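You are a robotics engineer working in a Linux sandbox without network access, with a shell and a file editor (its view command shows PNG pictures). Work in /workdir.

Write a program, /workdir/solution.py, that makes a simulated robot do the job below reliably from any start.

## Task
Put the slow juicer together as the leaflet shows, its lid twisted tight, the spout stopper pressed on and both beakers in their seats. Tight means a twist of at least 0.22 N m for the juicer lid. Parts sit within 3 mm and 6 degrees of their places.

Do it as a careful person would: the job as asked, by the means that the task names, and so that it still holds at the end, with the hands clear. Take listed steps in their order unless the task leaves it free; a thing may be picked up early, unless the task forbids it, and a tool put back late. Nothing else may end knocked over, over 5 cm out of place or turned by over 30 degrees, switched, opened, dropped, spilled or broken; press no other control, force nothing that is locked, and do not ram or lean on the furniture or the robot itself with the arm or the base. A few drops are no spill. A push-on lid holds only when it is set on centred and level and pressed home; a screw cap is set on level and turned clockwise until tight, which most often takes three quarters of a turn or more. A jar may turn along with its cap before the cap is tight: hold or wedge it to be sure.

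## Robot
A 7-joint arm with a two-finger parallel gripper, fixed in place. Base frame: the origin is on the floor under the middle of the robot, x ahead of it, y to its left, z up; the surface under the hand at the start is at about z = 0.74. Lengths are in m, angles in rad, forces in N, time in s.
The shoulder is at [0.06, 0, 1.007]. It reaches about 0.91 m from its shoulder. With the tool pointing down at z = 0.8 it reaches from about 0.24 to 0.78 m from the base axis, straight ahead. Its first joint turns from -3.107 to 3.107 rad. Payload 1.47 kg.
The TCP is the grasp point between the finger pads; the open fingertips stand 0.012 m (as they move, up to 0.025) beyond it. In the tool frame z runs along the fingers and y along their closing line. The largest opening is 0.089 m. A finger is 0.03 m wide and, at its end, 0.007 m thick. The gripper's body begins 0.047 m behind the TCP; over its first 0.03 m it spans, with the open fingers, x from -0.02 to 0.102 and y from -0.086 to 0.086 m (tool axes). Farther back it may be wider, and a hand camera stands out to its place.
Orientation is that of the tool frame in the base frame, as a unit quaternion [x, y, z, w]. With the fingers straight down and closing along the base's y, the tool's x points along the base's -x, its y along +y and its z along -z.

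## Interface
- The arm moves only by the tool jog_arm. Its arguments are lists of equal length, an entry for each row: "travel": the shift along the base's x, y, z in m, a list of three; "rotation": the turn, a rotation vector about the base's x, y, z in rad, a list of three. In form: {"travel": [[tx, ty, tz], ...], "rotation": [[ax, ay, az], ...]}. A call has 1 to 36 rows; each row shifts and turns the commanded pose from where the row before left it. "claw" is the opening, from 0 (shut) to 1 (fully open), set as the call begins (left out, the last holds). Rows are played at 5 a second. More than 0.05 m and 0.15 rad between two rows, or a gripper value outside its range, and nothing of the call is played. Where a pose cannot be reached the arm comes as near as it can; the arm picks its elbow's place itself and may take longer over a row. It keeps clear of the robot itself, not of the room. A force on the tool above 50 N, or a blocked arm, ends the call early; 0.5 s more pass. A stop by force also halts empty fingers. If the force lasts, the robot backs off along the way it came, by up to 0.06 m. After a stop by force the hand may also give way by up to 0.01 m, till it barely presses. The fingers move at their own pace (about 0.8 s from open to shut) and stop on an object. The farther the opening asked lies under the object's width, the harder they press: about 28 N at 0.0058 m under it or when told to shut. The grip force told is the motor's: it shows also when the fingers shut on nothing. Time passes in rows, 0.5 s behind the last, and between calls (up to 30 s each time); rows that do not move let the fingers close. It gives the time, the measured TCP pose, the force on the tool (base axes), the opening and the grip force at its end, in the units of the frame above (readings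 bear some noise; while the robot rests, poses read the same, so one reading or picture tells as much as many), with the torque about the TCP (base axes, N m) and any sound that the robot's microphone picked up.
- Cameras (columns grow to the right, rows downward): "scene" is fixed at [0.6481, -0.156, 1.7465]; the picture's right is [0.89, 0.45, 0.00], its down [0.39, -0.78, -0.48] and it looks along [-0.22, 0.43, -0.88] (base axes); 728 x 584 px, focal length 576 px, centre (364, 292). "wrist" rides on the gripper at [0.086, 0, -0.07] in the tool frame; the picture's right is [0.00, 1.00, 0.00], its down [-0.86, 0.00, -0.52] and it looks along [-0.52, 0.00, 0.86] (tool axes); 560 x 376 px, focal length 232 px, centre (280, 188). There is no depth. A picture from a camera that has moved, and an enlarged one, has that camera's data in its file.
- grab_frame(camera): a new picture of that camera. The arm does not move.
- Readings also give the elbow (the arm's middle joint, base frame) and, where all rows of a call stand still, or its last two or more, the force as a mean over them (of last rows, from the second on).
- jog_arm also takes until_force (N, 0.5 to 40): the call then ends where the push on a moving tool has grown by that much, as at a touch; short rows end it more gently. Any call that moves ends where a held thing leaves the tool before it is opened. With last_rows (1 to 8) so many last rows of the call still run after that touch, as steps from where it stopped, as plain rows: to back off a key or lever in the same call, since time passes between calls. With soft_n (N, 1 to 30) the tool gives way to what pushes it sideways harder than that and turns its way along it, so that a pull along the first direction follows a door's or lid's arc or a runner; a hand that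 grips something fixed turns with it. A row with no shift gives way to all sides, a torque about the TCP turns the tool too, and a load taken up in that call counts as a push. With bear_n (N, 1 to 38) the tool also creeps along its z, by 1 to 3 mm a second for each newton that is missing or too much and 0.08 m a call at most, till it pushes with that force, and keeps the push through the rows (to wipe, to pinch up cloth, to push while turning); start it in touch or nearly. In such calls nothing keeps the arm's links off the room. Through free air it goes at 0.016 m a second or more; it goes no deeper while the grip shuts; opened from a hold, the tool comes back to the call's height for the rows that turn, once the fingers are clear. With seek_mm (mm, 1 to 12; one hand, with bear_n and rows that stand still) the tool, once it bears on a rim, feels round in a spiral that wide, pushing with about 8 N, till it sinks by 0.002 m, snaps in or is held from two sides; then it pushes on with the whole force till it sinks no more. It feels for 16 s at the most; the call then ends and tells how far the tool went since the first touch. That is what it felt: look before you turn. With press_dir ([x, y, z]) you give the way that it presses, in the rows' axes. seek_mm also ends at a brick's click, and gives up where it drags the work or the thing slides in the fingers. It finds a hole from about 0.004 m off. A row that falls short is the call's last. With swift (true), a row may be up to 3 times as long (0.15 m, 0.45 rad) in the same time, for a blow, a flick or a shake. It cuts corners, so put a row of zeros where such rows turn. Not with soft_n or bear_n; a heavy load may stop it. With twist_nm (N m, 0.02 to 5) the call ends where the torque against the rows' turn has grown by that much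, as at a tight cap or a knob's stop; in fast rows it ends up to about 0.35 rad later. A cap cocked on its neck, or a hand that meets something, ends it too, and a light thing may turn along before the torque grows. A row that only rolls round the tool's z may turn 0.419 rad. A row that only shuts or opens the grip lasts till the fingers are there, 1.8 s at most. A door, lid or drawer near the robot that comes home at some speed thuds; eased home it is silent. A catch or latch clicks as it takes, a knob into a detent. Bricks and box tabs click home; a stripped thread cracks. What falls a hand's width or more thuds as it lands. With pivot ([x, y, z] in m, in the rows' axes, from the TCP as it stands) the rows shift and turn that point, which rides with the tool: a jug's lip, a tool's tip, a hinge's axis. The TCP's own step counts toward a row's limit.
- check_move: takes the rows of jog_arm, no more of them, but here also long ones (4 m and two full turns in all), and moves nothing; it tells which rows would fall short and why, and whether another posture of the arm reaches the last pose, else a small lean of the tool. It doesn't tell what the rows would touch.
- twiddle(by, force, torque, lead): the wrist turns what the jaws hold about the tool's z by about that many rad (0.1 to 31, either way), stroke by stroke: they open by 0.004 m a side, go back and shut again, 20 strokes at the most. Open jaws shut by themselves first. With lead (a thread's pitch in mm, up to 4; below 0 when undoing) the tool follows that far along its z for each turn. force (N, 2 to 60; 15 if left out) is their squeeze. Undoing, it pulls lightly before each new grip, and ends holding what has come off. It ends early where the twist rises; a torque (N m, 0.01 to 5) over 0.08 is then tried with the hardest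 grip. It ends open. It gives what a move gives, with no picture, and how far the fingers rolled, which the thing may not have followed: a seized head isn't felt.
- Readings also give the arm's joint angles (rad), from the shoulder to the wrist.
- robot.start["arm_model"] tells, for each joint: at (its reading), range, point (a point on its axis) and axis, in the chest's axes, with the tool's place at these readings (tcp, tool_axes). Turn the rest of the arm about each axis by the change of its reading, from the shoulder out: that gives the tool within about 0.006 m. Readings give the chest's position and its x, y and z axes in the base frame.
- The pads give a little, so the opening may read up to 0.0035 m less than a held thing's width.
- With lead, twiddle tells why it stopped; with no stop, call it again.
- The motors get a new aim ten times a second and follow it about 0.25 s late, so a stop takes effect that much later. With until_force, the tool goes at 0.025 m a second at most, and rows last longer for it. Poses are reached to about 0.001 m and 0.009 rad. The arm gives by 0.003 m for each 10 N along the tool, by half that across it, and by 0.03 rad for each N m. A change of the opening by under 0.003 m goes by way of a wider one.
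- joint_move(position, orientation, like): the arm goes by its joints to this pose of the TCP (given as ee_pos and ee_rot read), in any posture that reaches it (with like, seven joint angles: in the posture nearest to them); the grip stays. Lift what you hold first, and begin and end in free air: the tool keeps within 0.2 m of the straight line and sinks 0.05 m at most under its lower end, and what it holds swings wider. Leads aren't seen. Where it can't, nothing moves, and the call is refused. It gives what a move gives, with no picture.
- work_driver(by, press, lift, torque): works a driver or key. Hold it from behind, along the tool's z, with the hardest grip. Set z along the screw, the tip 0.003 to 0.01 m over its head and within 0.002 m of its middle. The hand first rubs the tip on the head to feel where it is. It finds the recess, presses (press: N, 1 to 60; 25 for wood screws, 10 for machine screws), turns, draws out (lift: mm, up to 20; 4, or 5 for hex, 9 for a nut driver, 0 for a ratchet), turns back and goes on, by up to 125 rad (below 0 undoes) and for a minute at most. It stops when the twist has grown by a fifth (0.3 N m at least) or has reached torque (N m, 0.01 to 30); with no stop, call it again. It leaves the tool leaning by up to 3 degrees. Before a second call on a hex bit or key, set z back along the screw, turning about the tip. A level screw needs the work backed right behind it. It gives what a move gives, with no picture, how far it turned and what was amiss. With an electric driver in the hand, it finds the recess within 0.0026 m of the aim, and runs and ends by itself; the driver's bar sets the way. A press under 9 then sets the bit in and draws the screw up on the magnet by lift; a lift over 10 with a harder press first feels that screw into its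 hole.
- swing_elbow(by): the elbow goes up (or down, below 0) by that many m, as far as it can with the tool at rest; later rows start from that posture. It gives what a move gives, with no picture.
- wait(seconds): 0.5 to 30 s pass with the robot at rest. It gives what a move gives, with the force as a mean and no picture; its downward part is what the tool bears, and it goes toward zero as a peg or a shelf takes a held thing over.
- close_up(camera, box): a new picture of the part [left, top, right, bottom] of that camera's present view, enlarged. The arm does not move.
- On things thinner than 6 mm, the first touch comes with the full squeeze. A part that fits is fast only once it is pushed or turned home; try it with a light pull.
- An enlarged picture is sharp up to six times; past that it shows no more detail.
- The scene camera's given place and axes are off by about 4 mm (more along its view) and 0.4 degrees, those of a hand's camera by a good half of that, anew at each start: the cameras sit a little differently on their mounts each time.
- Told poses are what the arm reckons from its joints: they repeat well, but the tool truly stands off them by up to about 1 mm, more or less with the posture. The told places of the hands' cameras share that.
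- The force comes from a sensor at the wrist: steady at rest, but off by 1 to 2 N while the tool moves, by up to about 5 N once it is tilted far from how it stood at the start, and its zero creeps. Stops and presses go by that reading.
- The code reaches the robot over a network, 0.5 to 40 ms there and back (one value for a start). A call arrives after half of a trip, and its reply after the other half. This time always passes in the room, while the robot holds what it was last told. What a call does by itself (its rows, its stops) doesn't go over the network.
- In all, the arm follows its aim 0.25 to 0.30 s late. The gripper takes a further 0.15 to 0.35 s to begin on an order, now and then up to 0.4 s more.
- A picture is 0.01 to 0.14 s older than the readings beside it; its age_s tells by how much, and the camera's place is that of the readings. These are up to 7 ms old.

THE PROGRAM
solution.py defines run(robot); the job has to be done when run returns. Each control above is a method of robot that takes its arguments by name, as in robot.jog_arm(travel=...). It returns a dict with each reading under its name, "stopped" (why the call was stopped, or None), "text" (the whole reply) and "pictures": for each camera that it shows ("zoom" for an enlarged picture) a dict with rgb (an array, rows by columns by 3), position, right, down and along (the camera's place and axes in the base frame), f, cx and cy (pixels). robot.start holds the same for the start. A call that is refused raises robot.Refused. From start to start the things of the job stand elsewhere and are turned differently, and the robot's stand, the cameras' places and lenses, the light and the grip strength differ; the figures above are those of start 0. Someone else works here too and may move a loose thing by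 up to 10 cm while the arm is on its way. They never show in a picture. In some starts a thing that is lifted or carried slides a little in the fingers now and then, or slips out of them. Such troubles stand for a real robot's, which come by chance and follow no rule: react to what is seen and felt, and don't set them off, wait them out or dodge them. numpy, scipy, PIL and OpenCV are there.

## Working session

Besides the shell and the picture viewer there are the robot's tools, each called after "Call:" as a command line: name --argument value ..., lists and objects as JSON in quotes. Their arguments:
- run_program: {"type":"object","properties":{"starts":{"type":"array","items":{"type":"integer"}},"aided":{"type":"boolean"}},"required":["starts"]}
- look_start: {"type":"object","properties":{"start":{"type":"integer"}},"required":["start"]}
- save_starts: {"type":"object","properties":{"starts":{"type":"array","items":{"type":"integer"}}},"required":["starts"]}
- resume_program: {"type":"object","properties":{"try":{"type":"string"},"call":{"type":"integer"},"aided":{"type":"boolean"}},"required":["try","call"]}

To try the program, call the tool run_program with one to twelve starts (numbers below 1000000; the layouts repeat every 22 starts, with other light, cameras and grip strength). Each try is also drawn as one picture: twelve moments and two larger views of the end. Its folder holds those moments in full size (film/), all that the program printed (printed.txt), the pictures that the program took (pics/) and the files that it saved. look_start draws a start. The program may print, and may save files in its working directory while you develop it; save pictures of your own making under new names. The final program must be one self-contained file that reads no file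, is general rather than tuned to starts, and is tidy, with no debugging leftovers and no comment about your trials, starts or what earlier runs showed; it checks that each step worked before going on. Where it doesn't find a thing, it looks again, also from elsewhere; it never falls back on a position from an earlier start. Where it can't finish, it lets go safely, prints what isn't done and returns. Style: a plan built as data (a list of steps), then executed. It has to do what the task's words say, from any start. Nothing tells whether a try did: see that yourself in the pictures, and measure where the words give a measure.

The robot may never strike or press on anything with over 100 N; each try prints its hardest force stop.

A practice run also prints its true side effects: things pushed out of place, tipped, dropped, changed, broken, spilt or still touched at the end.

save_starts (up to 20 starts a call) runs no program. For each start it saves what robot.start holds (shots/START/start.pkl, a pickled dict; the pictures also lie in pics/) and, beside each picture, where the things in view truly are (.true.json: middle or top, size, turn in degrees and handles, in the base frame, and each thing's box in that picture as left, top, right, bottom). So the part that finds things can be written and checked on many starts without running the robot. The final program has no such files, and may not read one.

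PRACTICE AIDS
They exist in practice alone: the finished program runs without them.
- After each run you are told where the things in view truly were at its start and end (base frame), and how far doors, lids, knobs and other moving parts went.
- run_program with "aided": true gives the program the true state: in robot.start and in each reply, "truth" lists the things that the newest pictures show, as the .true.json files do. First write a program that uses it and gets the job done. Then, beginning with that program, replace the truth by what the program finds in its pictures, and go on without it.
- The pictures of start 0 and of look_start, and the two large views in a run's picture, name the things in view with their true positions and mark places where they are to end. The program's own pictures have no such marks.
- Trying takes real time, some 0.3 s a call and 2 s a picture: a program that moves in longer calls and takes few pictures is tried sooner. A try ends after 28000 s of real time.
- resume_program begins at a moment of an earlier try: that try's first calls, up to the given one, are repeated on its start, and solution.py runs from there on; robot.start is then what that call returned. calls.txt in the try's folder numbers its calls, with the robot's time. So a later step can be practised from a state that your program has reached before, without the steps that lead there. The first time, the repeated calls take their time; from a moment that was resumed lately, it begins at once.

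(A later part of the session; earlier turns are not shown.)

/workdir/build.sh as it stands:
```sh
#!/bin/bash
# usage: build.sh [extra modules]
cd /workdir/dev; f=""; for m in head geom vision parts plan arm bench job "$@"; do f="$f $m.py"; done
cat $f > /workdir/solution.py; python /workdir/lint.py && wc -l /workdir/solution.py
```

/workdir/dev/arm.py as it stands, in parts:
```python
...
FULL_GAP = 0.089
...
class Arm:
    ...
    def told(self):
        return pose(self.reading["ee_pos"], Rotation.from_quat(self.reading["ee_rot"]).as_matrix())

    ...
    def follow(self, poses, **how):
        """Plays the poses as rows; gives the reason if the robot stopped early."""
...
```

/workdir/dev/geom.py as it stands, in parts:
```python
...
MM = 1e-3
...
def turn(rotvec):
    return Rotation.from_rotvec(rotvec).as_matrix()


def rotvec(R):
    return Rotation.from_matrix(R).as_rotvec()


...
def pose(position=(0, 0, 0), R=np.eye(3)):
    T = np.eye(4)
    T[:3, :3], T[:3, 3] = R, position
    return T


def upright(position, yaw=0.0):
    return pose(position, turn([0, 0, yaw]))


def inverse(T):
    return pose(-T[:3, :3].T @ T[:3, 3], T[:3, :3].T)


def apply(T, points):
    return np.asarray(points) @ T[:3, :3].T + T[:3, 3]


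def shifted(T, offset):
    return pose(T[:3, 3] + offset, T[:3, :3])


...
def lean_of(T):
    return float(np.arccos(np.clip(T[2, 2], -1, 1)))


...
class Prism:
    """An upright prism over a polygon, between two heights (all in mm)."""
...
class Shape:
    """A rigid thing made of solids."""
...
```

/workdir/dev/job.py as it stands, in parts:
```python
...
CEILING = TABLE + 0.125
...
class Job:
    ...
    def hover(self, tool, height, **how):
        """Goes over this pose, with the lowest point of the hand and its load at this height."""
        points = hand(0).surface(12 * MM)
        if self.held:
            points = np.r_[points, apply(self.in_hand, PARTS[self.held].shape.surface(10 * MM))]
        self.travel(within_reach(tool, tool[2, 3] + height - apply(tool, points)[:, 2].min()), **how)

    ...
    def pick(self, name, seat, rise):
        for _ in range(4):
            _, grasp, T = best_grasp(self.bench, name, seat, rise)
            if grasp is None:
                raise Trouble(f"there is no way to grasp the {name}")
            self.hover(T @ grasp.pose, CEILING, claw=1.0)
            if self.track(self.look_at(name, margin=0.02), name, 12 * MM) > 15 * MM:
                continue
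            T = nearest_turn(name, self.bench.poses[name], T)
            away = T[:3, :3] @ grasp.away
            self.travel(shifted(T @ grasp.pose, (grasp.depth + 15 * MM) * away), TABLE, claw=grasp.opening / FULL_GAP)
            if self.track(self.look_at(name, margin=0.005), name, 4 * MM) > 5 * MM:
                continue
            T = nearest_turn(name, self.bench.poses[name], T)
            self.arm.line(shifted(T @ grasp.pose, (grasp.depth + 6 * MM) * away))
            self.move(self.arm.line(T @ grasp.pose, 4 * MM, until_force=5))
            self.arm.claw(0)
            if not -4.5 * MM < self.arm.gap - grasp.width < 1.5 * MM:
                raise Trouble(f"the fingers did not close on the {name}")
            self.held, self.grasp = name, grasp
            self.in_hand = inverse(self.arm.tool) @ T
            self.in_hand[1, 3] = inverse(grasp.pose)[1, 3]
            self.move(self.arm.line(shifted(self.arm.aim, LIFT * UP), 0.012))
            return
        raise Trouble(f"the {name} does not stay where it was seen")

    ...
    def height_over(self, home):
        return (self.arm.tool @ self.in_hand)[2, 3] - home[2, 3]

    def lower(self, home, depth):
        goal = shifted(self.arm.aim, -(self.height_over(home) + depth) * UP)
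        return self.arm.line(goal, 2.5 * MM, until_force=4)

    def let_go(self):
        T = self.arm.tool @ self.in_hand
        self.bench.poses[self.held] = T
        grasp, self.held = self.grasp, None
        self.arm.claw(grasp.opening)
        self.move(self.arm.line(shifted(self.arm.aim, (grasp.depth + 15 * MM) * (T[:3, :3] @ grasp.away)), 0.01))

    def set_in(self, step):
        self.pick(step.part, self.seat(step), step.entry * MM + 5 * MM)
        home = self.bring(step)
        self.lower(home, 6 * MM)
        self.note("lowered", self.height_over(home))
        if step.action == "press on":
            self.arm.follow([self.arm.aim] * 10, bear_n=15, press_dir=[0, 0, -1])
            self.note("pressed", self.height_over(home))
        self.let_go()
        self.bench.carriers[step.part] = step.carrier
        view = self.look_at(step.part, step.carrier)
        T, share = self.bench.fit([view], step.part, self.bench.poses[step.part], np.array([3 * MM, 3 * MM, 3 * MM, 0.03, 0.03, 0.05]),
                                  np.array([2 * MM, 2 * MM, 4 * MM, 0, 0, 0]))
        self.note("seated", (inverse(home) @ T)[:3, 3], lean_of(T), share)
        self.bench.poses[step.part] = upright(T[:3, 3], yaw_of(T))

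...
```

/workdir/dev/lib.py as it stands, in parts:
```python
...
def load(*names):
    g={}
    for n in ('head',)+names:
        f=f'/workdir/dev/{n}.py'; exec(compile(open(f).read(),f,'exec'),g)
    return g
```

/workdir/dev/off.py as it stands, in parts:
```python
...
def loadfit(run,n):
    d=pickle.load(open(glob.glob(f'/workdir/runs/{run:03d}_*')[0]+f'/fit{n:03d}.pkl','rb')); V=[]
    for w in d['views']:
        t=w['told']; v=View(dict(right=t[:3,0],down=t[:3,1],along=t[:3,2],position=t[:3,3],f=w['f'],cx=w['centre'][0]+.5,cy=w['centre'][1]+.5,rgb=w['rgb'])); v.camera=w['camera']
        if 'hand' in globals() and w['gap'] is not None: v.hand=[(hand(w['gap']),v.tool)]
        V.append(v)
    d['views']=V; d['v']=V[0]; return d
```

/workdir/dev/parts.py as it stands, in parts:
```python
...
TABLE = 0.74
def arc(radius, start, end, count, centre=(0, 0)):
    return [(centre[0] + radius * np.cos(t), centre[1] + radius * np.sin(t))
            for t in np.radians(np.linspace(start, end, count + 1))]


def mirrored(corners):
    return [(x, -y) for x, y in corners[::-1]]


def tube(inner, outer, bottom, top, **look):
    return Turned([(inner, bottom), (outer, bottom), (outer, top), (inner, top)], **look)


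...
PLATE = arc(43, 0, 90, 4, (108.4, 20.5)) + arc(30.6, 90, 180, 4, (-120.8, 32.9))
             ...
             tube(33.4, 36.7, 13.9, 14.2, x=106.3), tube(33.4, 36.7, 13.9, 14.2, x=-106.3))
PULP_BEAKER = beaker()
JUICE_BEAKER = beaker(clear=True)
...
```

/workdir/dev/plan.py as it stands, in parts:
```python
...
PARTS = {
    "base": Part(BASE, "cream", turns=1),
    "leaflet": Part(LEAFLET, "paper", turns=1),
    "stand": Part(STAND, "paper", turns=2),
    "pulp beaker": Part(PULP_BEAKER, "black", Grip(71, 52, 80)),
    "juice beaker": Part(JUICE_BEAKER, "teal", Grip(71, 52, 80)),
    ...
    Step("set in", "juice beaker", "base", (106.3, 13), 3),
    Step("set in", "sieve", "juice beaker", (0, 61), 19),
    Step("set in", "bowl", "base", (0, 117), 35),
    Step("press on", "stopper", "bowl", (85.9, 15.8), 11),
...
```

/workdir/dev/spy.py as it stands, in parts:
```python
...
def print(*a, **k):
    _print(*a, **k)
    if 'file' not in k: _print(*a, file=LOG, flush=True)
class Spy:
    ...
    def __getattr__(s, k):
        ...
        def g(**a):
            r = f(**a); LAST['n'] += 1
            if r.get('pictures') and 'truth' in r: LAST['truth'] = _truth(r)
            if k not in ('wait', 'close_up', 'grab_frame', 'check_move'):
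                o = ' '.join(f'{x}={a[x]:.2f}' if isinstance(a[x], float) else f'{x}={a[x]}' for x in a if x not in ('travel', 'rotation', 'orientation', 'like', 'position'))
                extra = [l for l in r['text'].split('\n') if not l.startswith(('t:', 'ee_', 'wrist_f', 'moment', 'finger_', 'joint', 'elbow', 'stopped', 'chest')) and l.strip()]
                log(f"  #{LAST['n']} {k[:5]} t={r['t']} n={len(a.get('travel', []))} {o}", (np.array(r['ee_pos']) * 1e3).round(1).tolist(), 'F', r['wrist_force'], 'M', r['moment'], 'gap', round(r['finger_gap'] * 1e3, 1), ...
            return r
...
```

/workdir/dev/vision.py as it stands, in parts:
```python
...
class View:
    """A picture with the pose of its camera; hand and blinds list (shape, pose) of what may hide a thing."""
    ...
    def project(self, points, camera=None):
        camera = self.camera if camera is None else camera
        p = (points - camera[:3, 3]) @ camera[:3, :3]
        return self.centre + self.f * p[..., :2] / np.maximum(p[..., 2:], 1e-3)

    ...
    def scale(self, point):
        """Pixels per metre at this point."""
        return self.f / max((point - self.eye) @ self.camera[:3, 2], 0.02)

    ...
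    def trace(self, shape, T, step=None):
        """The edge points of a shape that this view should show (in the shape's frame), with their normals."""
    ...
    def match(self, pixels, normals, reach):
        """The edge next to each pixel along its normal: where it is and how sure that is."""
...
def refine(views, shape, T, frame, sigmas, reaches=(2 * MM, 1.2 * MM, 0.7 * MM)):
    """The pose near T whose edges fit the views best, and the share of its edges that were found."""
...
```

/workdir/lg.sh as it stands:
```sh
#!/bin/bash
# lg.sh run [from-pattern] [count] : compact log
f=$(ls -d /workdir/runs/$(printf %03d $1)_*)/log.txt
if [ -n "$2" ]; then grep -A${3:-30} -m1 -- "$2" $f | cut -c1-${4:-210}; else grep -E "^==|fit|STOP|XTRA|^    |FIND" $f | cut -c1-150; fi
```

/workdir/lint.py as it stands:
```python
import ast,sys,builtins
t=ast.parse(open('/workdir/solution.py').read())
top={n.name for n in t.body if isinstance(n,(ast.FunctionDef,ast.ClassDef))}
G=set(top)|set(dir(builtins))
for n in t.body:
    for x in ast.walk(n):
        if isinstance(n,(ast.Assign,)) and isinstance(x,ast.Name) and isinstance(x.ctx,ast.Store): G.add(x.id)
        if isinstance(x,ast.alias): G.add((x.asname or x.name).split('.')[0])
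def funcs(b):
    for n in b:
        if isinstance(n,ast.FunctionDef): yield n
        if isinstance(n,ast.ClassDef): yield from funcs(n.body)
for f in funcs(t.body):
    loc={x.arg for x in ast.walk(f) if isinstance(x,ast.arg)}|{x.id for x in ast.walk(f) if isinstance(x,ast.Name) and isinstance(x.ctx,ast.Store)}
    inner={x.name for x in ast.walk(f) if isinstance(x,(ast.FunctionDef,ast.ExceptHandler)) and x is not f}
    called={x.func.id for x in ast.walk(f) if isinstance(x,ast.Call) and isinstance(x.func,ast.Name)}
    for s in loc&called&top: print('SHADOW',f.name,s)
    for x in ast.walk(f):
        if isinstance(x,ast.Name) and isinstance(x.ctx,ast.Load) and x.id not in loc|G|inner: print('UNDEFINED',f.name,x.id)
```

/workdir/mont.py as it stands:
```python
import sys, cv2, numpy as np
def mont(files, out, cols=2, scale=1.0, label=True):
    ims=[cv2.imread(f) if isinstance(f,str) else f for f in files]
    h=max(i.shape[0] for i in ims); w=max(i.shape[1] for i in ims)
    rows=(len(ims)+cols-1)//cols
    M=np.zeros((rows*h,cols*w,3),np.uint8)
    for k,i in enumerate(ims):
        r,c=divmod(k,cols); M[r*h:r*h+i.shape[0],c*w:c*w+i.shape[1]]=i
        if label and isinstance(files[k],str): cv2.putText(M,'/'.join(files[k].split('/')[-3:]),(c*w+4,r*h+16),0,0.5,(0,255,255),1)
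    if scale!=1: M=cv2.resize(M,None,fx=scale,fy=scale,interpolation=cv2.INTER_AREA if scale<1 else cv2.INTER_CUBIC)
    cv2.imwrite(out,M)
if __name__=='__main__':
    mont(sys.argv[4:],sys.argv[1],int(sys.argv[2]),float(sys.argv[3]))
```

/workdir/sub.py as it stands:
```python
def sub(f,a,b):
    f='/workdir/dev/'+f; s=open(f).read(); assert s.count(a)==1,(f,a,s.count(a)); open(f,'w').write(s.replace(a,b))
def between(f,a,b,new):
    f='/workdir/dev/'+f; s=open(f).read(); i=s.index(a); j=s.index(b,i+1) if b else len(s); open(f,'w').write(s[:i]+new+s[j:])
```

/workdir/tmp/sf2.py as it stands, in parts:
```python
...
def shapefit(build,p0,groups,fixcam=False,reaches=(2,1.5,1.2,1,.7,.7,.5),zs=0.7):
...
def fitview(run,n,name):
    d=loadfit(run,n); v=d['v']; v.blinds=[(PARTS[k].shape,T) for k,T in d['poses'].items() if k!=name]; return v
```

View /workdir/tmp/a.png

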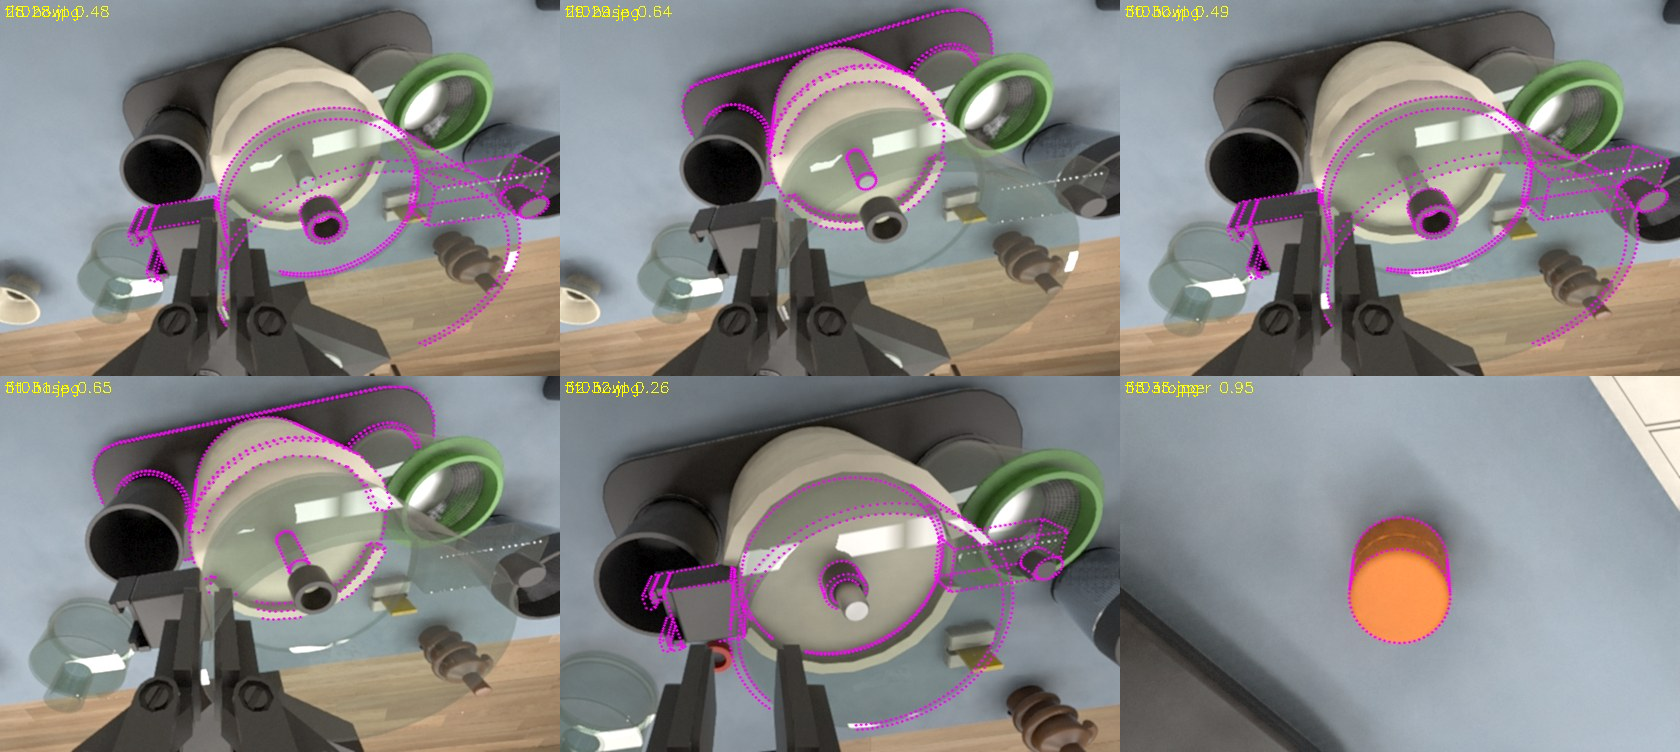

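```bash
cd /workdir; cat > tmp/t.py <<'E'
exec(open('/workdir/tmp/sf2.py').read())
def base(p):
    L,W=p['L'],p['W']
    plate=arc(43,0,90,4,(L-43,W-43))+arc(30.6,90,180,4,(-L+30.6,W-30.6))
    col=arc(p['ro'],p['a0'],p['a1'],8)+arc(p['ri'],p['a1'],p['a0'],8)
    return Shape(Prism(plate+mirrored(plate),p['b'],p['t']),tube(0,p['r0'],p['t'],115),tube(0,p['sp'],115,151),
      Prism(col,115,p['ch']),Prism(mirrored(col),115,p['ch']),tube(p['si'],p['so'],p['t']-.2,p['t']+.1,x=p['sx']),tube(p['si'],p['so'],p['t']-.2,p['t']+.1,x=-p['sx']))
L4=pickle.load(open('runs/004_start1/views.pkl','rb')); C4=pickle.load(open('tmp/corr4.pkl','rb'))
C=pose(np.array([ 1.54,-0.12,1.17])*MM,turn(np.array([-1.74,-0.62,-0.54])*1e-3))
G=[dict(views=[View(l['pic']) for l in L4[:6]],T=upright([.4445,.3957,.74],np.radians(-40)),C=C4),
   dict(views=[fitview(7,n,'base') for n in (1,2,3,4,8,10,15,17,34,37)]+[fitview(11,n,'base') for n in (1,2,3,4,10,17,29,31)],T=upright([0.4621,0.3776,0.74],np.radians(-45.1)),C=C)]
p0=dict(L=151,W=63,ro=61.2,ri=53.7,a0=13.7,a1=159.9,b=2,t=13,r0=60.7,sp=5.4,ch=123,si=33.4,so=36.7,sx=106.3)
p=shapefit(base,p0,G)
print('camera z held by other parts')
for nm,ns in (('pulp beaker',(5,6)),('juice beaker',(12,13)),('sieve',(19,20)),('bowl',(26,27))):
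    for n in ns:
        v=fitview(11,n,nm); v.camera=v.told@G[1]['C']; T=loadfit(11,n)['T2']; T,q=refine([v],PARTS[nm].shape,T,T,[.01,.01,.01,0,0,0]); print(nm,T[:3,3]*1e3,round(q,2))
print('C4',C4[:3,3]*1e3,rotvec(C4[:3,:3])*1e3)
E
python tmp/t.py
```

```text
L=151.2(841) W=63.4(1062) ro=61.3(1988) ri=53.7(2105) a0=13.7(131) a1=159.9(89) b=2.5(15) t=12.5(365) r0=61.2(1727) sp=5.9(523) ch=123.1(625) si=33.3(1303) so=36.5(568) sx=106.3(1131) med 0.27
  T [444.85 395.44 740.03] -39.74 C [0.02 2.02 4.16] [ 0.99  1.69 -1.73]
  T [462.11 377.64 740.  ] -45.1 C [ 1.34 -0.8   1.62] [-3.04  0.33 -1.99]
camera z held by other parts
pulp beaker [659.59 -15.8  739.1 ] 0.77
pulp beaker [659.8  -16.09 739.51] 0.82
juice beaker [136.81 623.32 739.52] 0.64
juice beaker [136.84 623.43 739.76] 0.68
sieve [351.22 246.29 739.38] 0.82
sieve [351.67 246.27 739.67] 0.81
bowl [336.48 653.99 738.95] 0.52
bowl [336.6  654.01 739.29] 0.5
C4 [0.28 2.4  3.83] [ 1.13  0.66 -1.81]
```

```bash
cd /workdir; python - <<'E'
from sub import *
between('parts.py','PLATE = ','PULP_BEAKER','''PLATE = arc(43, 0, 90, 4, (108.3, 20.4)) + arc(30.6, 90, 180, 4, (-120.7, 32.8))
COLLAR = arc(61.3, 13.7, 159.9, 8) + arc(53.7, 159.9, 13.7, 8)
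BASE = Shape(Prism(PLATE + mirrored(PLATE), 3, 13), tube(0, 61.2, 13, 115.5), tube(0, 5.7, 115.5, 151),
             Prism(COLLAR, 115.5, 123.6), Prism(mirrored(COLLAR), 115.5, 123.6),
             tube(33.3, 36.6, 12.8, 13.1, x=106.3), tube(33.3, 36.6, 12.8, 13.1, x=-106.3))
''')
sub('plan.py','(0, 117), 35','(0, 115), 36'); sub('plan.py','(0, 61), 19','(0, 62), 18')
sub('job.py','self.hover(T @ grasp.pose, CEILING, claw=1.0)','self.hover(T @ grasp.pose, CEILING, claw=grasp.opening / FULL_GAP)')
sub('job.py','* away), TABLE, claw=grasp.opening / FULL_GAP)','* away), TABLE)')
sub('job.py','''        self.note("lowered", self.height_over(home))
''','''        self.note("lowered", self.height_over(home))
        for _ in range(2):
            if self.height_over(home) > 3 * MM and step.action == "set in":
                self.wiggle()
                self.note("wiggled", self.height_over(home))
                self.lower(home, 6 * MM)
                self.note("lowered", self.height_over(home))
''')
sub('job.py','''    def let_go(self):''','''    def wiggle(self):
        """Feels for the seat in a small spiral, bearing down lightly."""
        start, share = self.arm.aim, np.linspace(0, 1, 29)[1:]
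        radii, angles = 1.8 * MM * np.sin(np.pi * share ** 1.5), 7 * np.pi * share
        rows = [shifted(start, [r * np.cos(a), r * np.sin(a), 0]) for r, a in zip(radii, angles)]
        self.arm.follow(rows + [start] * 4, bear_n=3, press_dir=[0, 0, -1])

    def let_go(self):''')
sub('job.py','''step.part, self.bench.poses[step.part], np.array([3 * MM''','''step.part, home, np.array([3 * MM''')
sub('job.py','''self.note("seated", (inverse(home) @ T)[:3, 3], lean_of(T), share)''','''self.note("seated", (inverse(home) @ T)[:3, 3], f"lean {np.degrees(lean_of(T)):.1f} share {share:.2f}")''')
sub('spy.py',"'stopped', 'chest'","'stopped', 'chest', 'mean force'")
E
./build.sh spy aid
```

```text
1184 /workdir/solution.py
```

Call:
run_program --starts '[4]' --aided true

```text
start 4: the program ran to its end; ended at 419 s after 283 calls; force stops 0; side effects: juicer lid is still touched; picture: runs/012_start4/film.png
truly, at the start (base frame, m): juicer base middle [0.462, 0.378, 0.815], turned -45.0 degrees; juice beaker middle [0.137, 0.624, 0.78], turned -32.0 degrees; pulp beaker middle [0.66, -0.015, 0.78], turned -23.0 degrees; juice sieve middle [0.351, 0.247, 0.755], turned -59.0 degrees; juicer bowl middle [0.337, 0.657, 0.767], turned 53.0 degrees; pulp gate middle [0.446, 0.169, 0.762], turned -44.0 degrees; sealing ring middle [0.3, 0.364, 0.746], turned 54.0 degrees; wiper cage middle [0.818, 0.139, 0.773], turned 150.0 degrees; strainer basket middle [0.553, 0.135, 0.781], turned 7.0 degrees; juicer auger middle [0.433, 0.051, 0.782], turned 171.0 degrees; feed hopper middle [0.031, 0.561, 0.76], turned -17.0 degrees; food pusher middle [0.671, 0.227, 0.783], turned -91.0 degrees; spout stopper middle [0.603, 0.392, 0.75], turned 45.0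 degrees; juicer lid middle [0.189, 0.434, 0.79], turned -47.0 degrees; small drying stand middle [0.446, 0.169, 0.746], turned -44.0 degrees; slow juicer leaflet middle [0.674, 0.545, 0.873], turned -52.0 degrees
truly, at the end (base frame, m): juicer base middle [0.462, 0.378, 0.815], turned -45.0 degrees; juice beaker middle [0.538, 0.303, 0.793], turned -150.0 degrees; pulp beaker middle [0.387, 0.454, 0.793], turned 105.0 degrees; juice sieve middle [0.538, 0.303, 0.83], turned -90.0 degrees; juicer bowl middle [0.464, 0.377, 0.882], turned -45.0 degrees; pulp gate middle [0.402, 0.441, 0.877], turned 45.0 degrees; wiper cage middle [0.462, 0.378, 0.893], turned -145.0 degrees; strainer basket middle [0.462, 0.378, 0.901], turned 46.0 degrees; juicer auger middle [0.462, 0.378, 0.916], turned -149.0 degrees; feed hopper middle [0.031, 0.561, 0.76], turned -17.0 degrees; food pusher middle [0.671, 0.227, 0.783], turned -91.0 degrees; spout stopper middle [0.522, 0.318, 0.881], turned -92.0 degrees; juicer lid middle [0.463, 0.379, 1.031], turned -73.0 degrees; slow juicer leaflet middle [0.674, 0.545, 0.873], turned -52.0 degrees; small drying stand middle [0.447, 0.168, 0.746], turned -44.0 degrees
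missing set()
corr [ 1.4  -0.53  1.09] [-2.89 -0.39 -0.46]
== set in pulp beaker 31.3 31
    lowered 0.82
    seated [ 0.11 -0.75 -0.14] lean 0.5 share 0.80
== set in juice beaker 69.1 77
    lowered 0.29
    seated [0.93 0.25 0.07] lean 0.2 share 0.61
== set in sieve 99.8 117
    lowered 0.13
    seated [-0.17 -0.09  0.31] lean 0.2 share 0.75
== set in bowl 127.7 155
    lowered 7.94
    wiggled -0.16
    lowered -0.28
    seated [ 0.33  0.04 -0.56] lean 0.2 share 0.43
== press on stopper 171.3 223
    lowered 0.13
    pressed -1.97
    seated [-1.23  1.71 -0.85] lean 0.1 share 0.90
== set in gate 205.9 282
    lowered 0.72
    seated [ 0.13 -0.56  0.95] lean 0.2 share 0.69
== set in ring 249.4 349
    lowered 12.44
    wiggled -1.26
    lowered -1.16
    seated [ 0.15  0.05 -1.91] lean 0.0 share 0.82
== set in cage 288.5 421
    lowered 0.04
    seated [ 0.36 -0.15  0.07] lean 0.1 share 0.69
== set in basket 327.7 483
FIND basket
    lowered 0.62
    seated [0.39 0.25 0.26] lean 0.4 share 0.73
== set in auger 366.7 542
    lowered 0.29
    seated [1.21 0.07 1.12] lean 0.8 share 0.62
== set in lid 399.8 592
Traceback (most recent call last):
  File "solution.py", line 1182, in run
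    job.tighten(step) if step.action == 'tighten' else job.set_in(step)
                                                       ~~~~~~~~~~^^^^^^
  File "solution.py", line 1053, in set_in
    home = self.bring(step)
  File "solution.py", line 1014, in bring
    self.check_hold(view)
    ~~~~~~~~~~~~~~~^^^^^^
  File "solution.py", line 1001, in check_hold
    raise Trouble(f"the {self.held} is not in the fingers as it should be")
<run_path>.Trouble: the lid is not in the fingers as it should be
```

```bash
cd /workdir
./lg.sh 12 "== press on" 200 | grep -E "fit|STOP|XTRA|bear|claw=0.00|==" | sed -E 's/q37 [-0-9. ]+//; s/stopped in row//; s/the force on the tool.*//' | cut -c1-175; cd runs/012_start4; python ../../mont.py ../../tmp/a.png 3 1 fit037.jpg fit044.jpg fit051.jpg fit058.jpg $(ls fit*.jpg | tail -5)
```

```text
== press on stopper 171.3 223
  fit33 stopper 0.94 d [-0.7 -0.2 -0.0] [0.0 0.0 0.0] err [-0.1 -0.4 -0.0] tilt 0/0.0
  fit34 stopper 0.89 d [-0.0 -0.2 0.0] [0.0 0.0 0.0] err [0.0 -0.5 -0.0] tilt 0/0.0
  #124 jog_a t=185.8 n=1 claw=0.00 [603.2, 392.0, 769.4] F [-0.2, -0.1, 0.1] M [0.0, -0.04, -0.01] gap 20.4 21.5 
  fit35 stopper 0.77 d [-0.8 -0.0 0.1] [0.0 -0.4 -0.0] err [-0.6 0.0 -0.9] tilt 0/0.5
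  fit36 base 0.64 d [0.1 0.4 -0.0] [-0.0 0.0 -0.3] err [0.4 -0.1 0.2] tilt 0/0.0 yaw -45.0/-45.4
  fit37 stopper 0.87 d [0.3 -0.1 0.1] [0.0 -0.3 -0.0] err [-0.3 -0.3 -0.6] tilt 0/0.6
  fit38 bowl 0.60 d [-1.1 0.2 0.3] [-0.0 -0.0 0.5] err [-0.6 -0.7 0.4] tilt 0/0.0 yaw -45.0/-45.0
  #133 jog_a t=200.7 n=9 until_force=4 [523.0, 318.9, 900.5] F [-0.3, -0.2, -0.5] M [0.04, -0.05, 0.01] gap 20.4 21.4 STOP  9: 
  #134 jog_a t=203.2 n=10 bear_n=15 press_dir=[0, 0, -1] [524.6, 318.9, 898.4] F [-4.6, -3.7, 15.0] M [-0.06, 0.16, 0.03] gap 20.4 21.9 
  fit39 stopper 0.90 d [-1.2 1.7 -0.8] [0.0 0.1 -0.0] err [-0.8 -0.2 -1.1] tilt 0/0.1
== set in gate 205.9 282
  fit40 gate 1.00 d [-1.1 -0.9 -0.0] [0.0 0.0 0.1] err [-0.1 -1.4 -0.0] tilt 0/0.0 yaw -44.0/46.1
  fit41 gate 0.99 d [0.2 -0.2 0.0] [0.0 0.0 0.1] err [0.1 -1.4 0.0] tilt 0/0.0 yaw -44.0/46.1
  #147 jog_a t=219.3 n=1 claw=0.00 [444.7, 165.3, 791.8] F [-0.1, 0.0, 0.1] M [-0.01, -0.04, 0.0] gap 26.0 22.0 
  fit42 gate 0.97 d [-0.4 0.0 0.2] [-0.0 -0.8 -0.1] err [0.8 -1.5 -0.1] tilt 0/0.8 yaw 45.0/135.0
  fit43 base 0.68 d [-0.0 -0.7 0.2] [-0.0 -0.0 0.3] err [-0.2 -0.6 0.4] tilt 0/0.0 yaw -45.0/-45.1
  fit44 gate 0.92 d [0.2 0.0 -0.3] [-0.0 0.5 0.0] err [0.4 -1.7 -0.2] tilt 1/0.5 yaw 46.0/135.5
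  fit45 bowl 0.28 d [1.3 -2.0 -0.1] [-0.0 0.0 0.1] err [-1.6 -2.6 0.6] tilt 0/0.0 yaw -43.0/-44.7
  fit46 gate 0.95 d [-0.2 0.0 0.3] [-0.0 -0.5 -0.0] err [1.3 -2.0 -0.3] tilt 0/0.5 yaw 46.0/135.5
  fit47 base 0.68 d [-0.1 0.1 0.1] [0.0 0.0 -0.0] err [-0.2 -0.4 0.5] tilt 0/0.0 yaw -45.0/-45.1
  fit48 gate 0.91 d [0.2 -0.0 -0.3] [0.0 0.5 -0.0] err [0.5 -1.6 0.7] tilt 1/0.5 yaw 45.0/135.0
  fit49 bowl 0.27 d [1.7 -1.7 0.0] [0.0 0.0 0.3] err [-1.1 -2.5 0.7] tilt 0/0.0 yaw -43.0/-44.4
  fit50 gate 0.95 d [-0.2 0.0 0.3] [-0.0 -0.5 -0.0] err [0.7 -2.1 -0.0] tilt 0/0.5 yaw 46.0/135.4
  fit51 base 0.67 d [-0.1 -0.4 0.1] [0.0 0.0 0.0] err [-0.5 -0.6 0.5] tilt 0/0.0 yaw -45.0/-45.1
  fit52 gate 0.91 d [0.2 -0.0 -0.4] [0.0 0.6 0.0] err [0.9 -1.0 0.0] tilt 1/0.6 yaw 46.0/135.4
  fit53 bowl 0.34 d [1.9 -0.9 0.1] [-0.0 0.0 0.4] err [-0.7 -2.2 0.8] tilt 0/0.0 yaw -43.0/-44.3
  #169 jog_a t=247.2 n=12 until_force=4 [402.5, 435.6, 906.6] F [0.1, -0.2, 1.4] M [-0.03, 0.02, 0.01] gap 26.0 22.1 STOP  12: 
  fit54 gate 0.69 d [0.1 -0.6 1.0] [-0.0 0.2 0.2] err [-0.0 -0.6 0.3] tilt 0/0.2 yaw 46.0/135.9
== set in ring 249.4 349
  fit55 ring 0.87 d [-0.9 -1.1 -0.1] [0.0 0.0 0.0] err [0.5 -1.2 -0.1] tilt 0/0.0
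  fit56 ring 0.91 d [-0.1 -0.1 -0.1] [0.0 0.0 0.0] err [0.6 -1.4 -0.2] tilt 0/0.0
  #182 jog_a t=263.6 n=1 claw=0.00 [301.2, 362.9, 769.1] F [0.0, 0.0, 0.1] M [0.0, -0.01, 0.0] gap 30.8 21.8 
  fit57 ring 0.66 d [-1.3 -0.1 0.1] [0.0 0.3 0.0] err [-0.3 -1.4 -0.9] tilt 1/0.2
  fit58 base 0.55 d [0.2 0.7 -0.2] [0.0 0.0 -0.2] err [0.1 -0.2 0.3] tilt 0/0.0 yaw -45.0/-45.3
  fit59 ring 0.76 d [-0.5 -0.0 0.4] [-0.0 0.3 0.0] err [-1.5 -1.4 -0.9] tilt 1/0.6
  fit60 bowl 0.51 d [-0.6 -0.2 -0.2] [0.0 0.0 0.2] err [0.3 -1.5 0.4] tilt 0/0.0 yaw -44.0/-44.3
  #191 jog_a t=278.4 n=25 until_force=4 [462.9, 378.5, 902.4] F [-0.5, -0.3, 0.6] M [-0.02, -0.01, 0.0] gap 30.8 22.2 STOP  20: 
  #192 jog_a t=285.3 n=32 bear_n=3 press_dir=[0, 0, -1] [463.1, 378.9, 888.7] F [-0.6, -0.7, 2.6] M [0.06, 0.0, 0.01] gap 30.8 22.1 
  #193 jog_a t=286.3 n=2 until_force=4 [462.9, 378.6, 888.8] F [-0.1, -0.9, 0.9] M [0.05, 0.01, 0.0] gap 30.8 21.7 STOP  2: 
  fit61 ring 0.82 d [0.2 0.0 -1.9] [-0.0 0.0 -0.0] err [-1.0 -1.8 -1.7] tilt 0/0.0
== set in cage 288.5 421
  fit62 cage 0.64 d [0.7 0.5 -0.1] [0.0 0.0 0.0] err [-1.0 -0.1 -0.1] tilt 0/0.0
  fit63 cage 0.63 d [-0.1 -0.0 -0.1] [0.0 0.0 0.0] err [-0.9 -0.1 -0.2] tilt 0/0.0
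  #206 jog_a t=305.7 n=1 claw=0.00 [800.6, 99.4, 819.8] F [-0.2, -0.2, 0.4] M [-0.01, -0.02, 0.0] gap 7.6 21.9 
  fit64 cage 0.66 d [-2.7 0.4 0.2] [0.4 3.3 1.2] err [-0.8 -0.6 -0.0] tilt 4/3.6
  fit65 base 0.64 d [0.0 -0.6 -0.0] [-0.0 -0.0 -0.0] err [-0.3 -0.7 0.2] tilt 0/0.0 yaw -45.0/-45.3
  fit66 cage 0.66 d [-0.0 0.1 0.0] [0.0 0.0 0.0] err [-0.5 -0.9 0.1] tilt 0/0.2
  fit67 bowl 0.34 d [-0.5 0.9 -0.2] [0.0 -0.0 -0.5] err [-0.9 -1.1 0.2] tilt 0/0.0 yaw -45.0/-44.8
  #215 jog_a t=325.3 n=25 until_force=4 [490.5, 345.8, 940.8] F [-0.1, -0.1, 0.7] M [-0.01, -0.03, 0.0] gap 7.2 22.4 STOP  25: 
  fit68 cage 0.69 d [0.4 -0.1 0.1] [0.1 0.1 0.0] err [0.1 -0.4 0.1] tilt 0/0.1
== set in basket 327.7 483
  fit69 basket 0.66 d [-0.5 -0.5 0.1] [0.0 0.0 0.0] err [-0.5 -0.6 0.1] tilt 0/0.0
  fit70 basket 0.06 d [-0.1 0.1 0.0] [0.0 0.0 0.0] err [5.4 96.5 0.1] tilt 0/0.0
  fit71 basket 0.64 d [0.1 -1.0 0.1] [0.0 0.0 0.0] err [0.3 -1.0 0.1] tilt 0/0.0
  fit72 basket 0.72 d [0.1 0.2 0.2] [0.0 0.0 0.0] err [0.3 -0.8 0.3] tilt 0/0.0
  #235 jog_a t=346.6 n=1 claw=0.00 [547.2, 38.2, 824.6] F [0.0, 0.1, 0.4] M [-0.01, -0.02, -0.01] gap 81.6 22.1 
  fit73 basket 0.56 d [-0.1 -0.1 -0.3] [0.0 -0.1 -0.0] err [0.4 -1.1 0.9] tilt 0/0.2
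  fit74 base 0.59 d [0.4 -0.1 0.2] [0.0 0.0 -0.2] err [0.2 -0.3 0.2] tilt 0/0.0 yaw -45.0/-45.2
  fit75 basket 0.54 d [-0.2 -0.0 -0.1] [-0.0 0.3 -0.0] err [0.7 -0.3 0.1] tilt 0/0.2
  fit76 bowl 0.42 d [0.1 -0.1 -0.0] [0.0 -0.0 -0.1] err [-0.4 -0.8 0.1] tilt 0/0.0 yaw -45.0/-44.8
  #244 jog_a t=364.0 n=31 until_force=4 [463.0, 378.6, 944.5] F [-0.2, -0.2, 0.6] M [0.0, -0.02, 0.0] gap 81.6 20.9 STOP  31: 
  fit77 basket 0.73 d [0.4 0.3 0.3] [0.0 -0.4 -0.0] err [0.0 -0.1 0.2] tilt 0/0.4
== set in auger 366.7 542
  fit78 auger 0.67 d [-0.6 0.4 0.0] [0.0 0.0 -0.0] err [0.4 -0.5 0.0] tilt 0/0.0
  fit79 auger 0.63 d [-0.1 -0.2 0.1] [0.0 0.0 -0.0] err [0.5 -0.3 0.1] tilt 0/0.0
  #257 jog_a t=379.6 n=1 claw=0.00 [434.1, 51.4, 834.9] F [-0.1, 0.1, 0.1] M [-0.06, 0.0, 0.0] gap 17.6 21.8 
  fit80 auger 0.50 d [0.2 -0.2 0.1] [0.0 0.0 0.0] err [1.0 0.9 0.2] tilt 0/0.3
  fit81 base 0.52 d [-0.2 0.2 0.0] [0.0 0.0 -0.1] err [0.2 0.0 0.2] tilt 0/0.0 yaw -45.0/-45.3
  fit82 auger 0.48 d [0.2 -0.0 -0.1] [0.0 0.1 0.0] err [0.5 0.9 0.1] tilt 0/0.2
  fit83 basket 0.70 d [-0.9 -0.3 -0.1] [-0.0 -0.0 0.0] err [-0.2 -0.5 0.2] tilt 0/0.0
  #266 jog_a t=397.4 n=32 until_force=4 [462.4, 378.1, 969.2] F [0.5, 0.6, 0.6] M [0.03, -0.03, -0.01] gap 17.6 21.6 STOP  32: 
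  fit84 auger 0.62 d [1.2 0.1 1.1] [0.1 -0.8 -0.0] err [0.3 0.1 1.3] tilt 0/0.8
== set in lid 399.8 592
  fit85 lid 0.33 d [0.8 -1.0 0.3] [0.0 0.0 0.0] err [-0.1 -1.3 0.3] tilt 0/0.0
  fit86 lid 0.32 d [-0.1 0.3 0.0] [0.0 0.0 0.0] err [0.0 -1.1 0.3] tilt 0/0.0
  #279 jog_a t=413.0 n=1 claw=0.00 [188.5, 433.3, 836.3] F [-0.2, 0.1, 0.4] M [-0.07, 0.02, -0.01] gap 40.0 21.9 
  fit87 lid 0.22 d [-0.1 0.1 0.9] [0.0 -0.3 0.0] err [-0.3 -1.6 2.3] tilt 0/0.1
```

View /workdir/tmp/a.png

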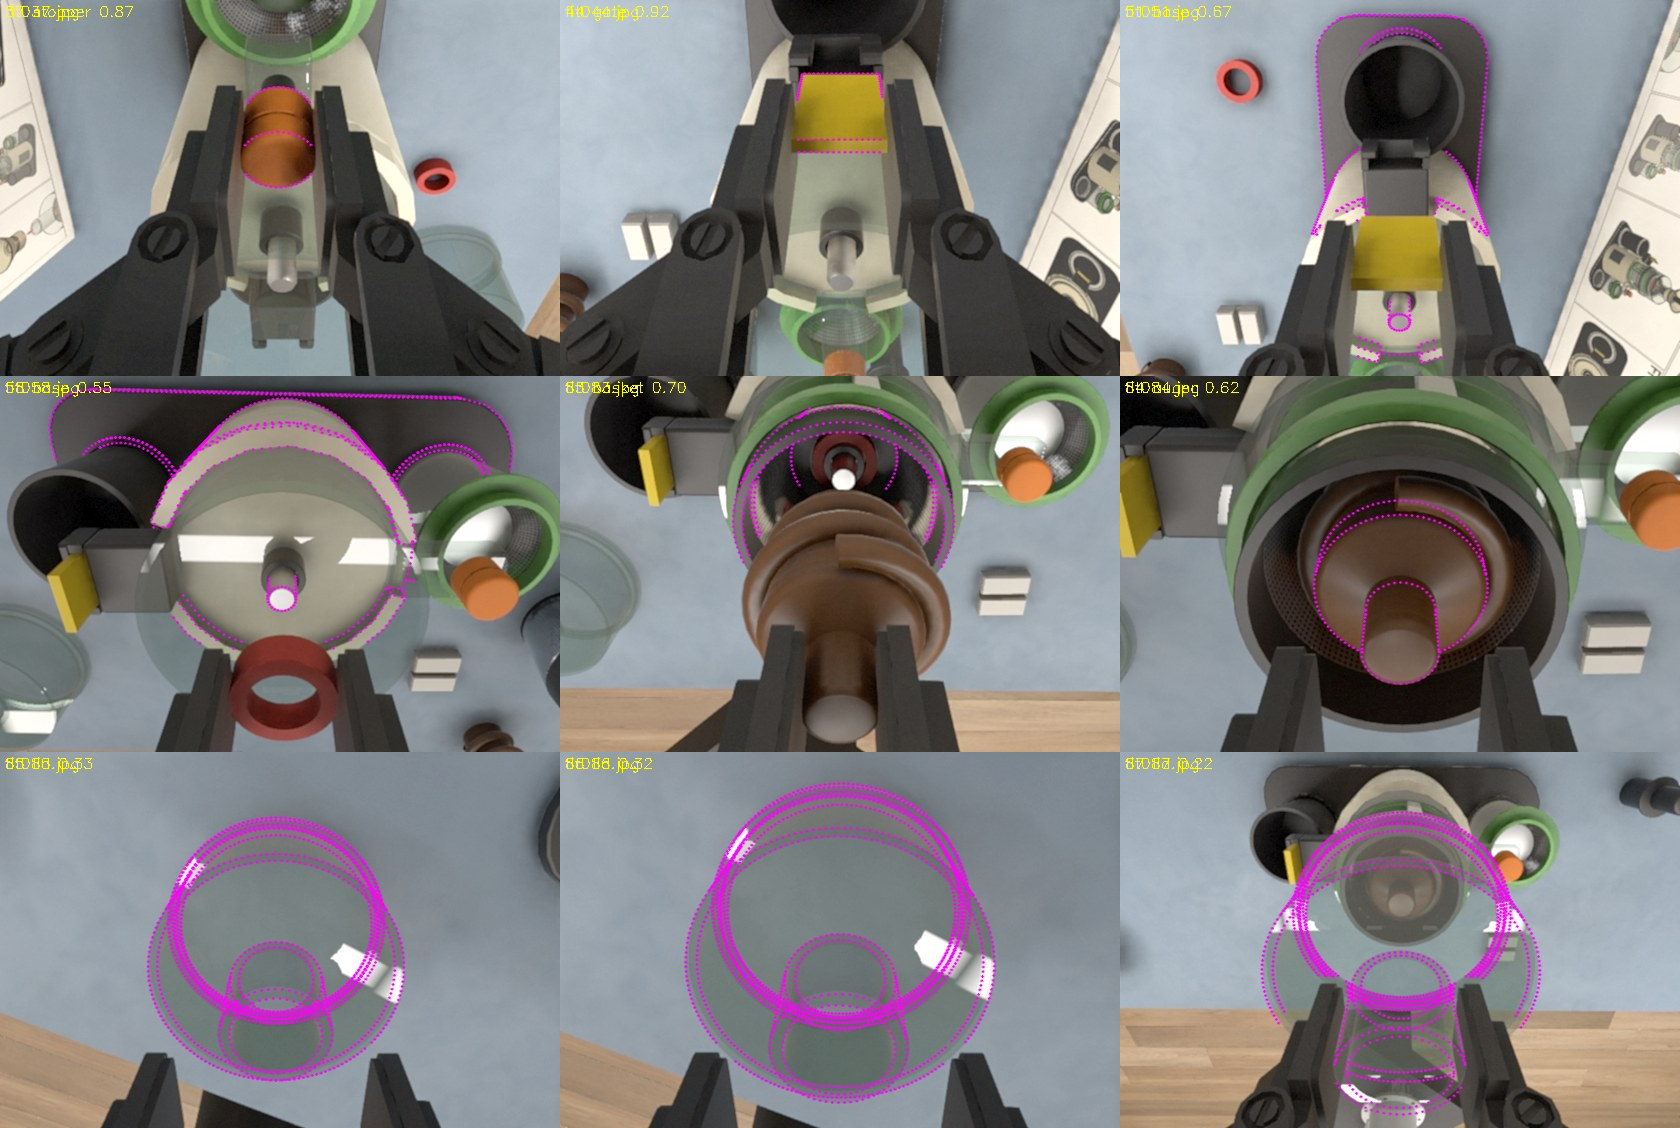

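```bash
cd /workdir; cat > tmp/t.py <<'E'
exec(open('/workdir/tmp/sf2.py').read())
def enh(v,s=1.45):
    im=cv2.GaussianBlur(v.rgb,(0,0),0.7); lo,hi=np.percentile(im,[3,97]); return cv2.resize(np.clip((im-lo)/(hi-lo)*255,0,255).astype(np.uint8)[...,::-1],None,fx=s,fy=s,interpolation=cv2.INTER_CUBIC)
mont([enh(loadfit(12,n)['v']) for n in (86,87)],'tmp/a.png',2)
for name,items in (('lid',[(12,85),(12,86),(12,87)]),('bowl',[(12,26),(12,27),(12,28),(12,30),(12,32),(12,38),(12,60),(12,67),(12,76)]),('juice beaker',[(12,12),(12,13),(12,14),(12,16),(12,24)])):
    S={}
    for r,n in items:
        d=loadfit(r,n); assert d['name']==name; v=fitview(r,n,name); T=d['T2']; sh=PARTS[name].shape
        p,nn=v.trace(sh,T); u=v.project(apply(T,p)); sc=v.scale(apply(T,sh.middle)); f,sure=v.match(u,nn,max(.7*MM*sc,1.5)); ok=sure*(np.abs(np.sum((f-u)*nn,1))<0.5*max(.7*MM*sc,1.5))
        for q,o in zip(p,ok):
            rr=np.hypot(q[0],q[1])*1e3; k=min(((abs(rr-a*1e3)+abs(q[2]-b)*1e3,(round(a*1e3,1),round(b*1e3,1))) for a,b in sh.solids[0].outline.points))
            S.setdefault(k[1] if k[0]<0.05 else ('side' if rr<58 else 'spout' if q[0]>0 else 'outlet') if rr>12 else 'hub',[]).append(o)
    print(name,{str(k):(len(a),round(float(np.mean(a)),2)) for k,a in S.items()})
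E
python tmp/t.py | sed 's/np.float64//g'
```

```text
lid {'((54.0), (0.0))': (486, 0.25), '((57.0), (0.0))': (507, 0.23), 'side': (278, 0.39), '((57.0), (8.5))': (498, 0.37), '((53.5), (8.5))': (472, 0.31), '((53.5), (62.3))': (438, 0.65), '((19.5), (62.3))': (176, 0.21), '((19.5), (100.0))': (169, 0.27), '((16.0), (100.0))': (144, 0.41), '((16.0), (59.3))': (144, 0.32), '((50.5), (59.3))': (421, 0.16), '((50.5), (8.5))': (450, 0.2), '((54.0), (8.4))': (476, 0.12)}
bowl {'((52.6), (0.0))': (534, 0.47), 'side': (901, 0.38), '((53.0), (55.0))': (870, 0.66), '((49.7), (55.0))': (799, 0.3), '((49.2), (5.3))': (895, 0.46), 'hub': (511, 0.8), 'outlet': (989, 0.5), 'spout': (886, 0.33)}
juice beaker {'((31.7), (0.0))': (420, 0.5), 'side': (420, 0.85), '((36.0), (80.0))': (484, 0.72), '((33.0), (80.0))': (469, 0.49), '((29.0), (4.0))': (448, 0.55)}
```

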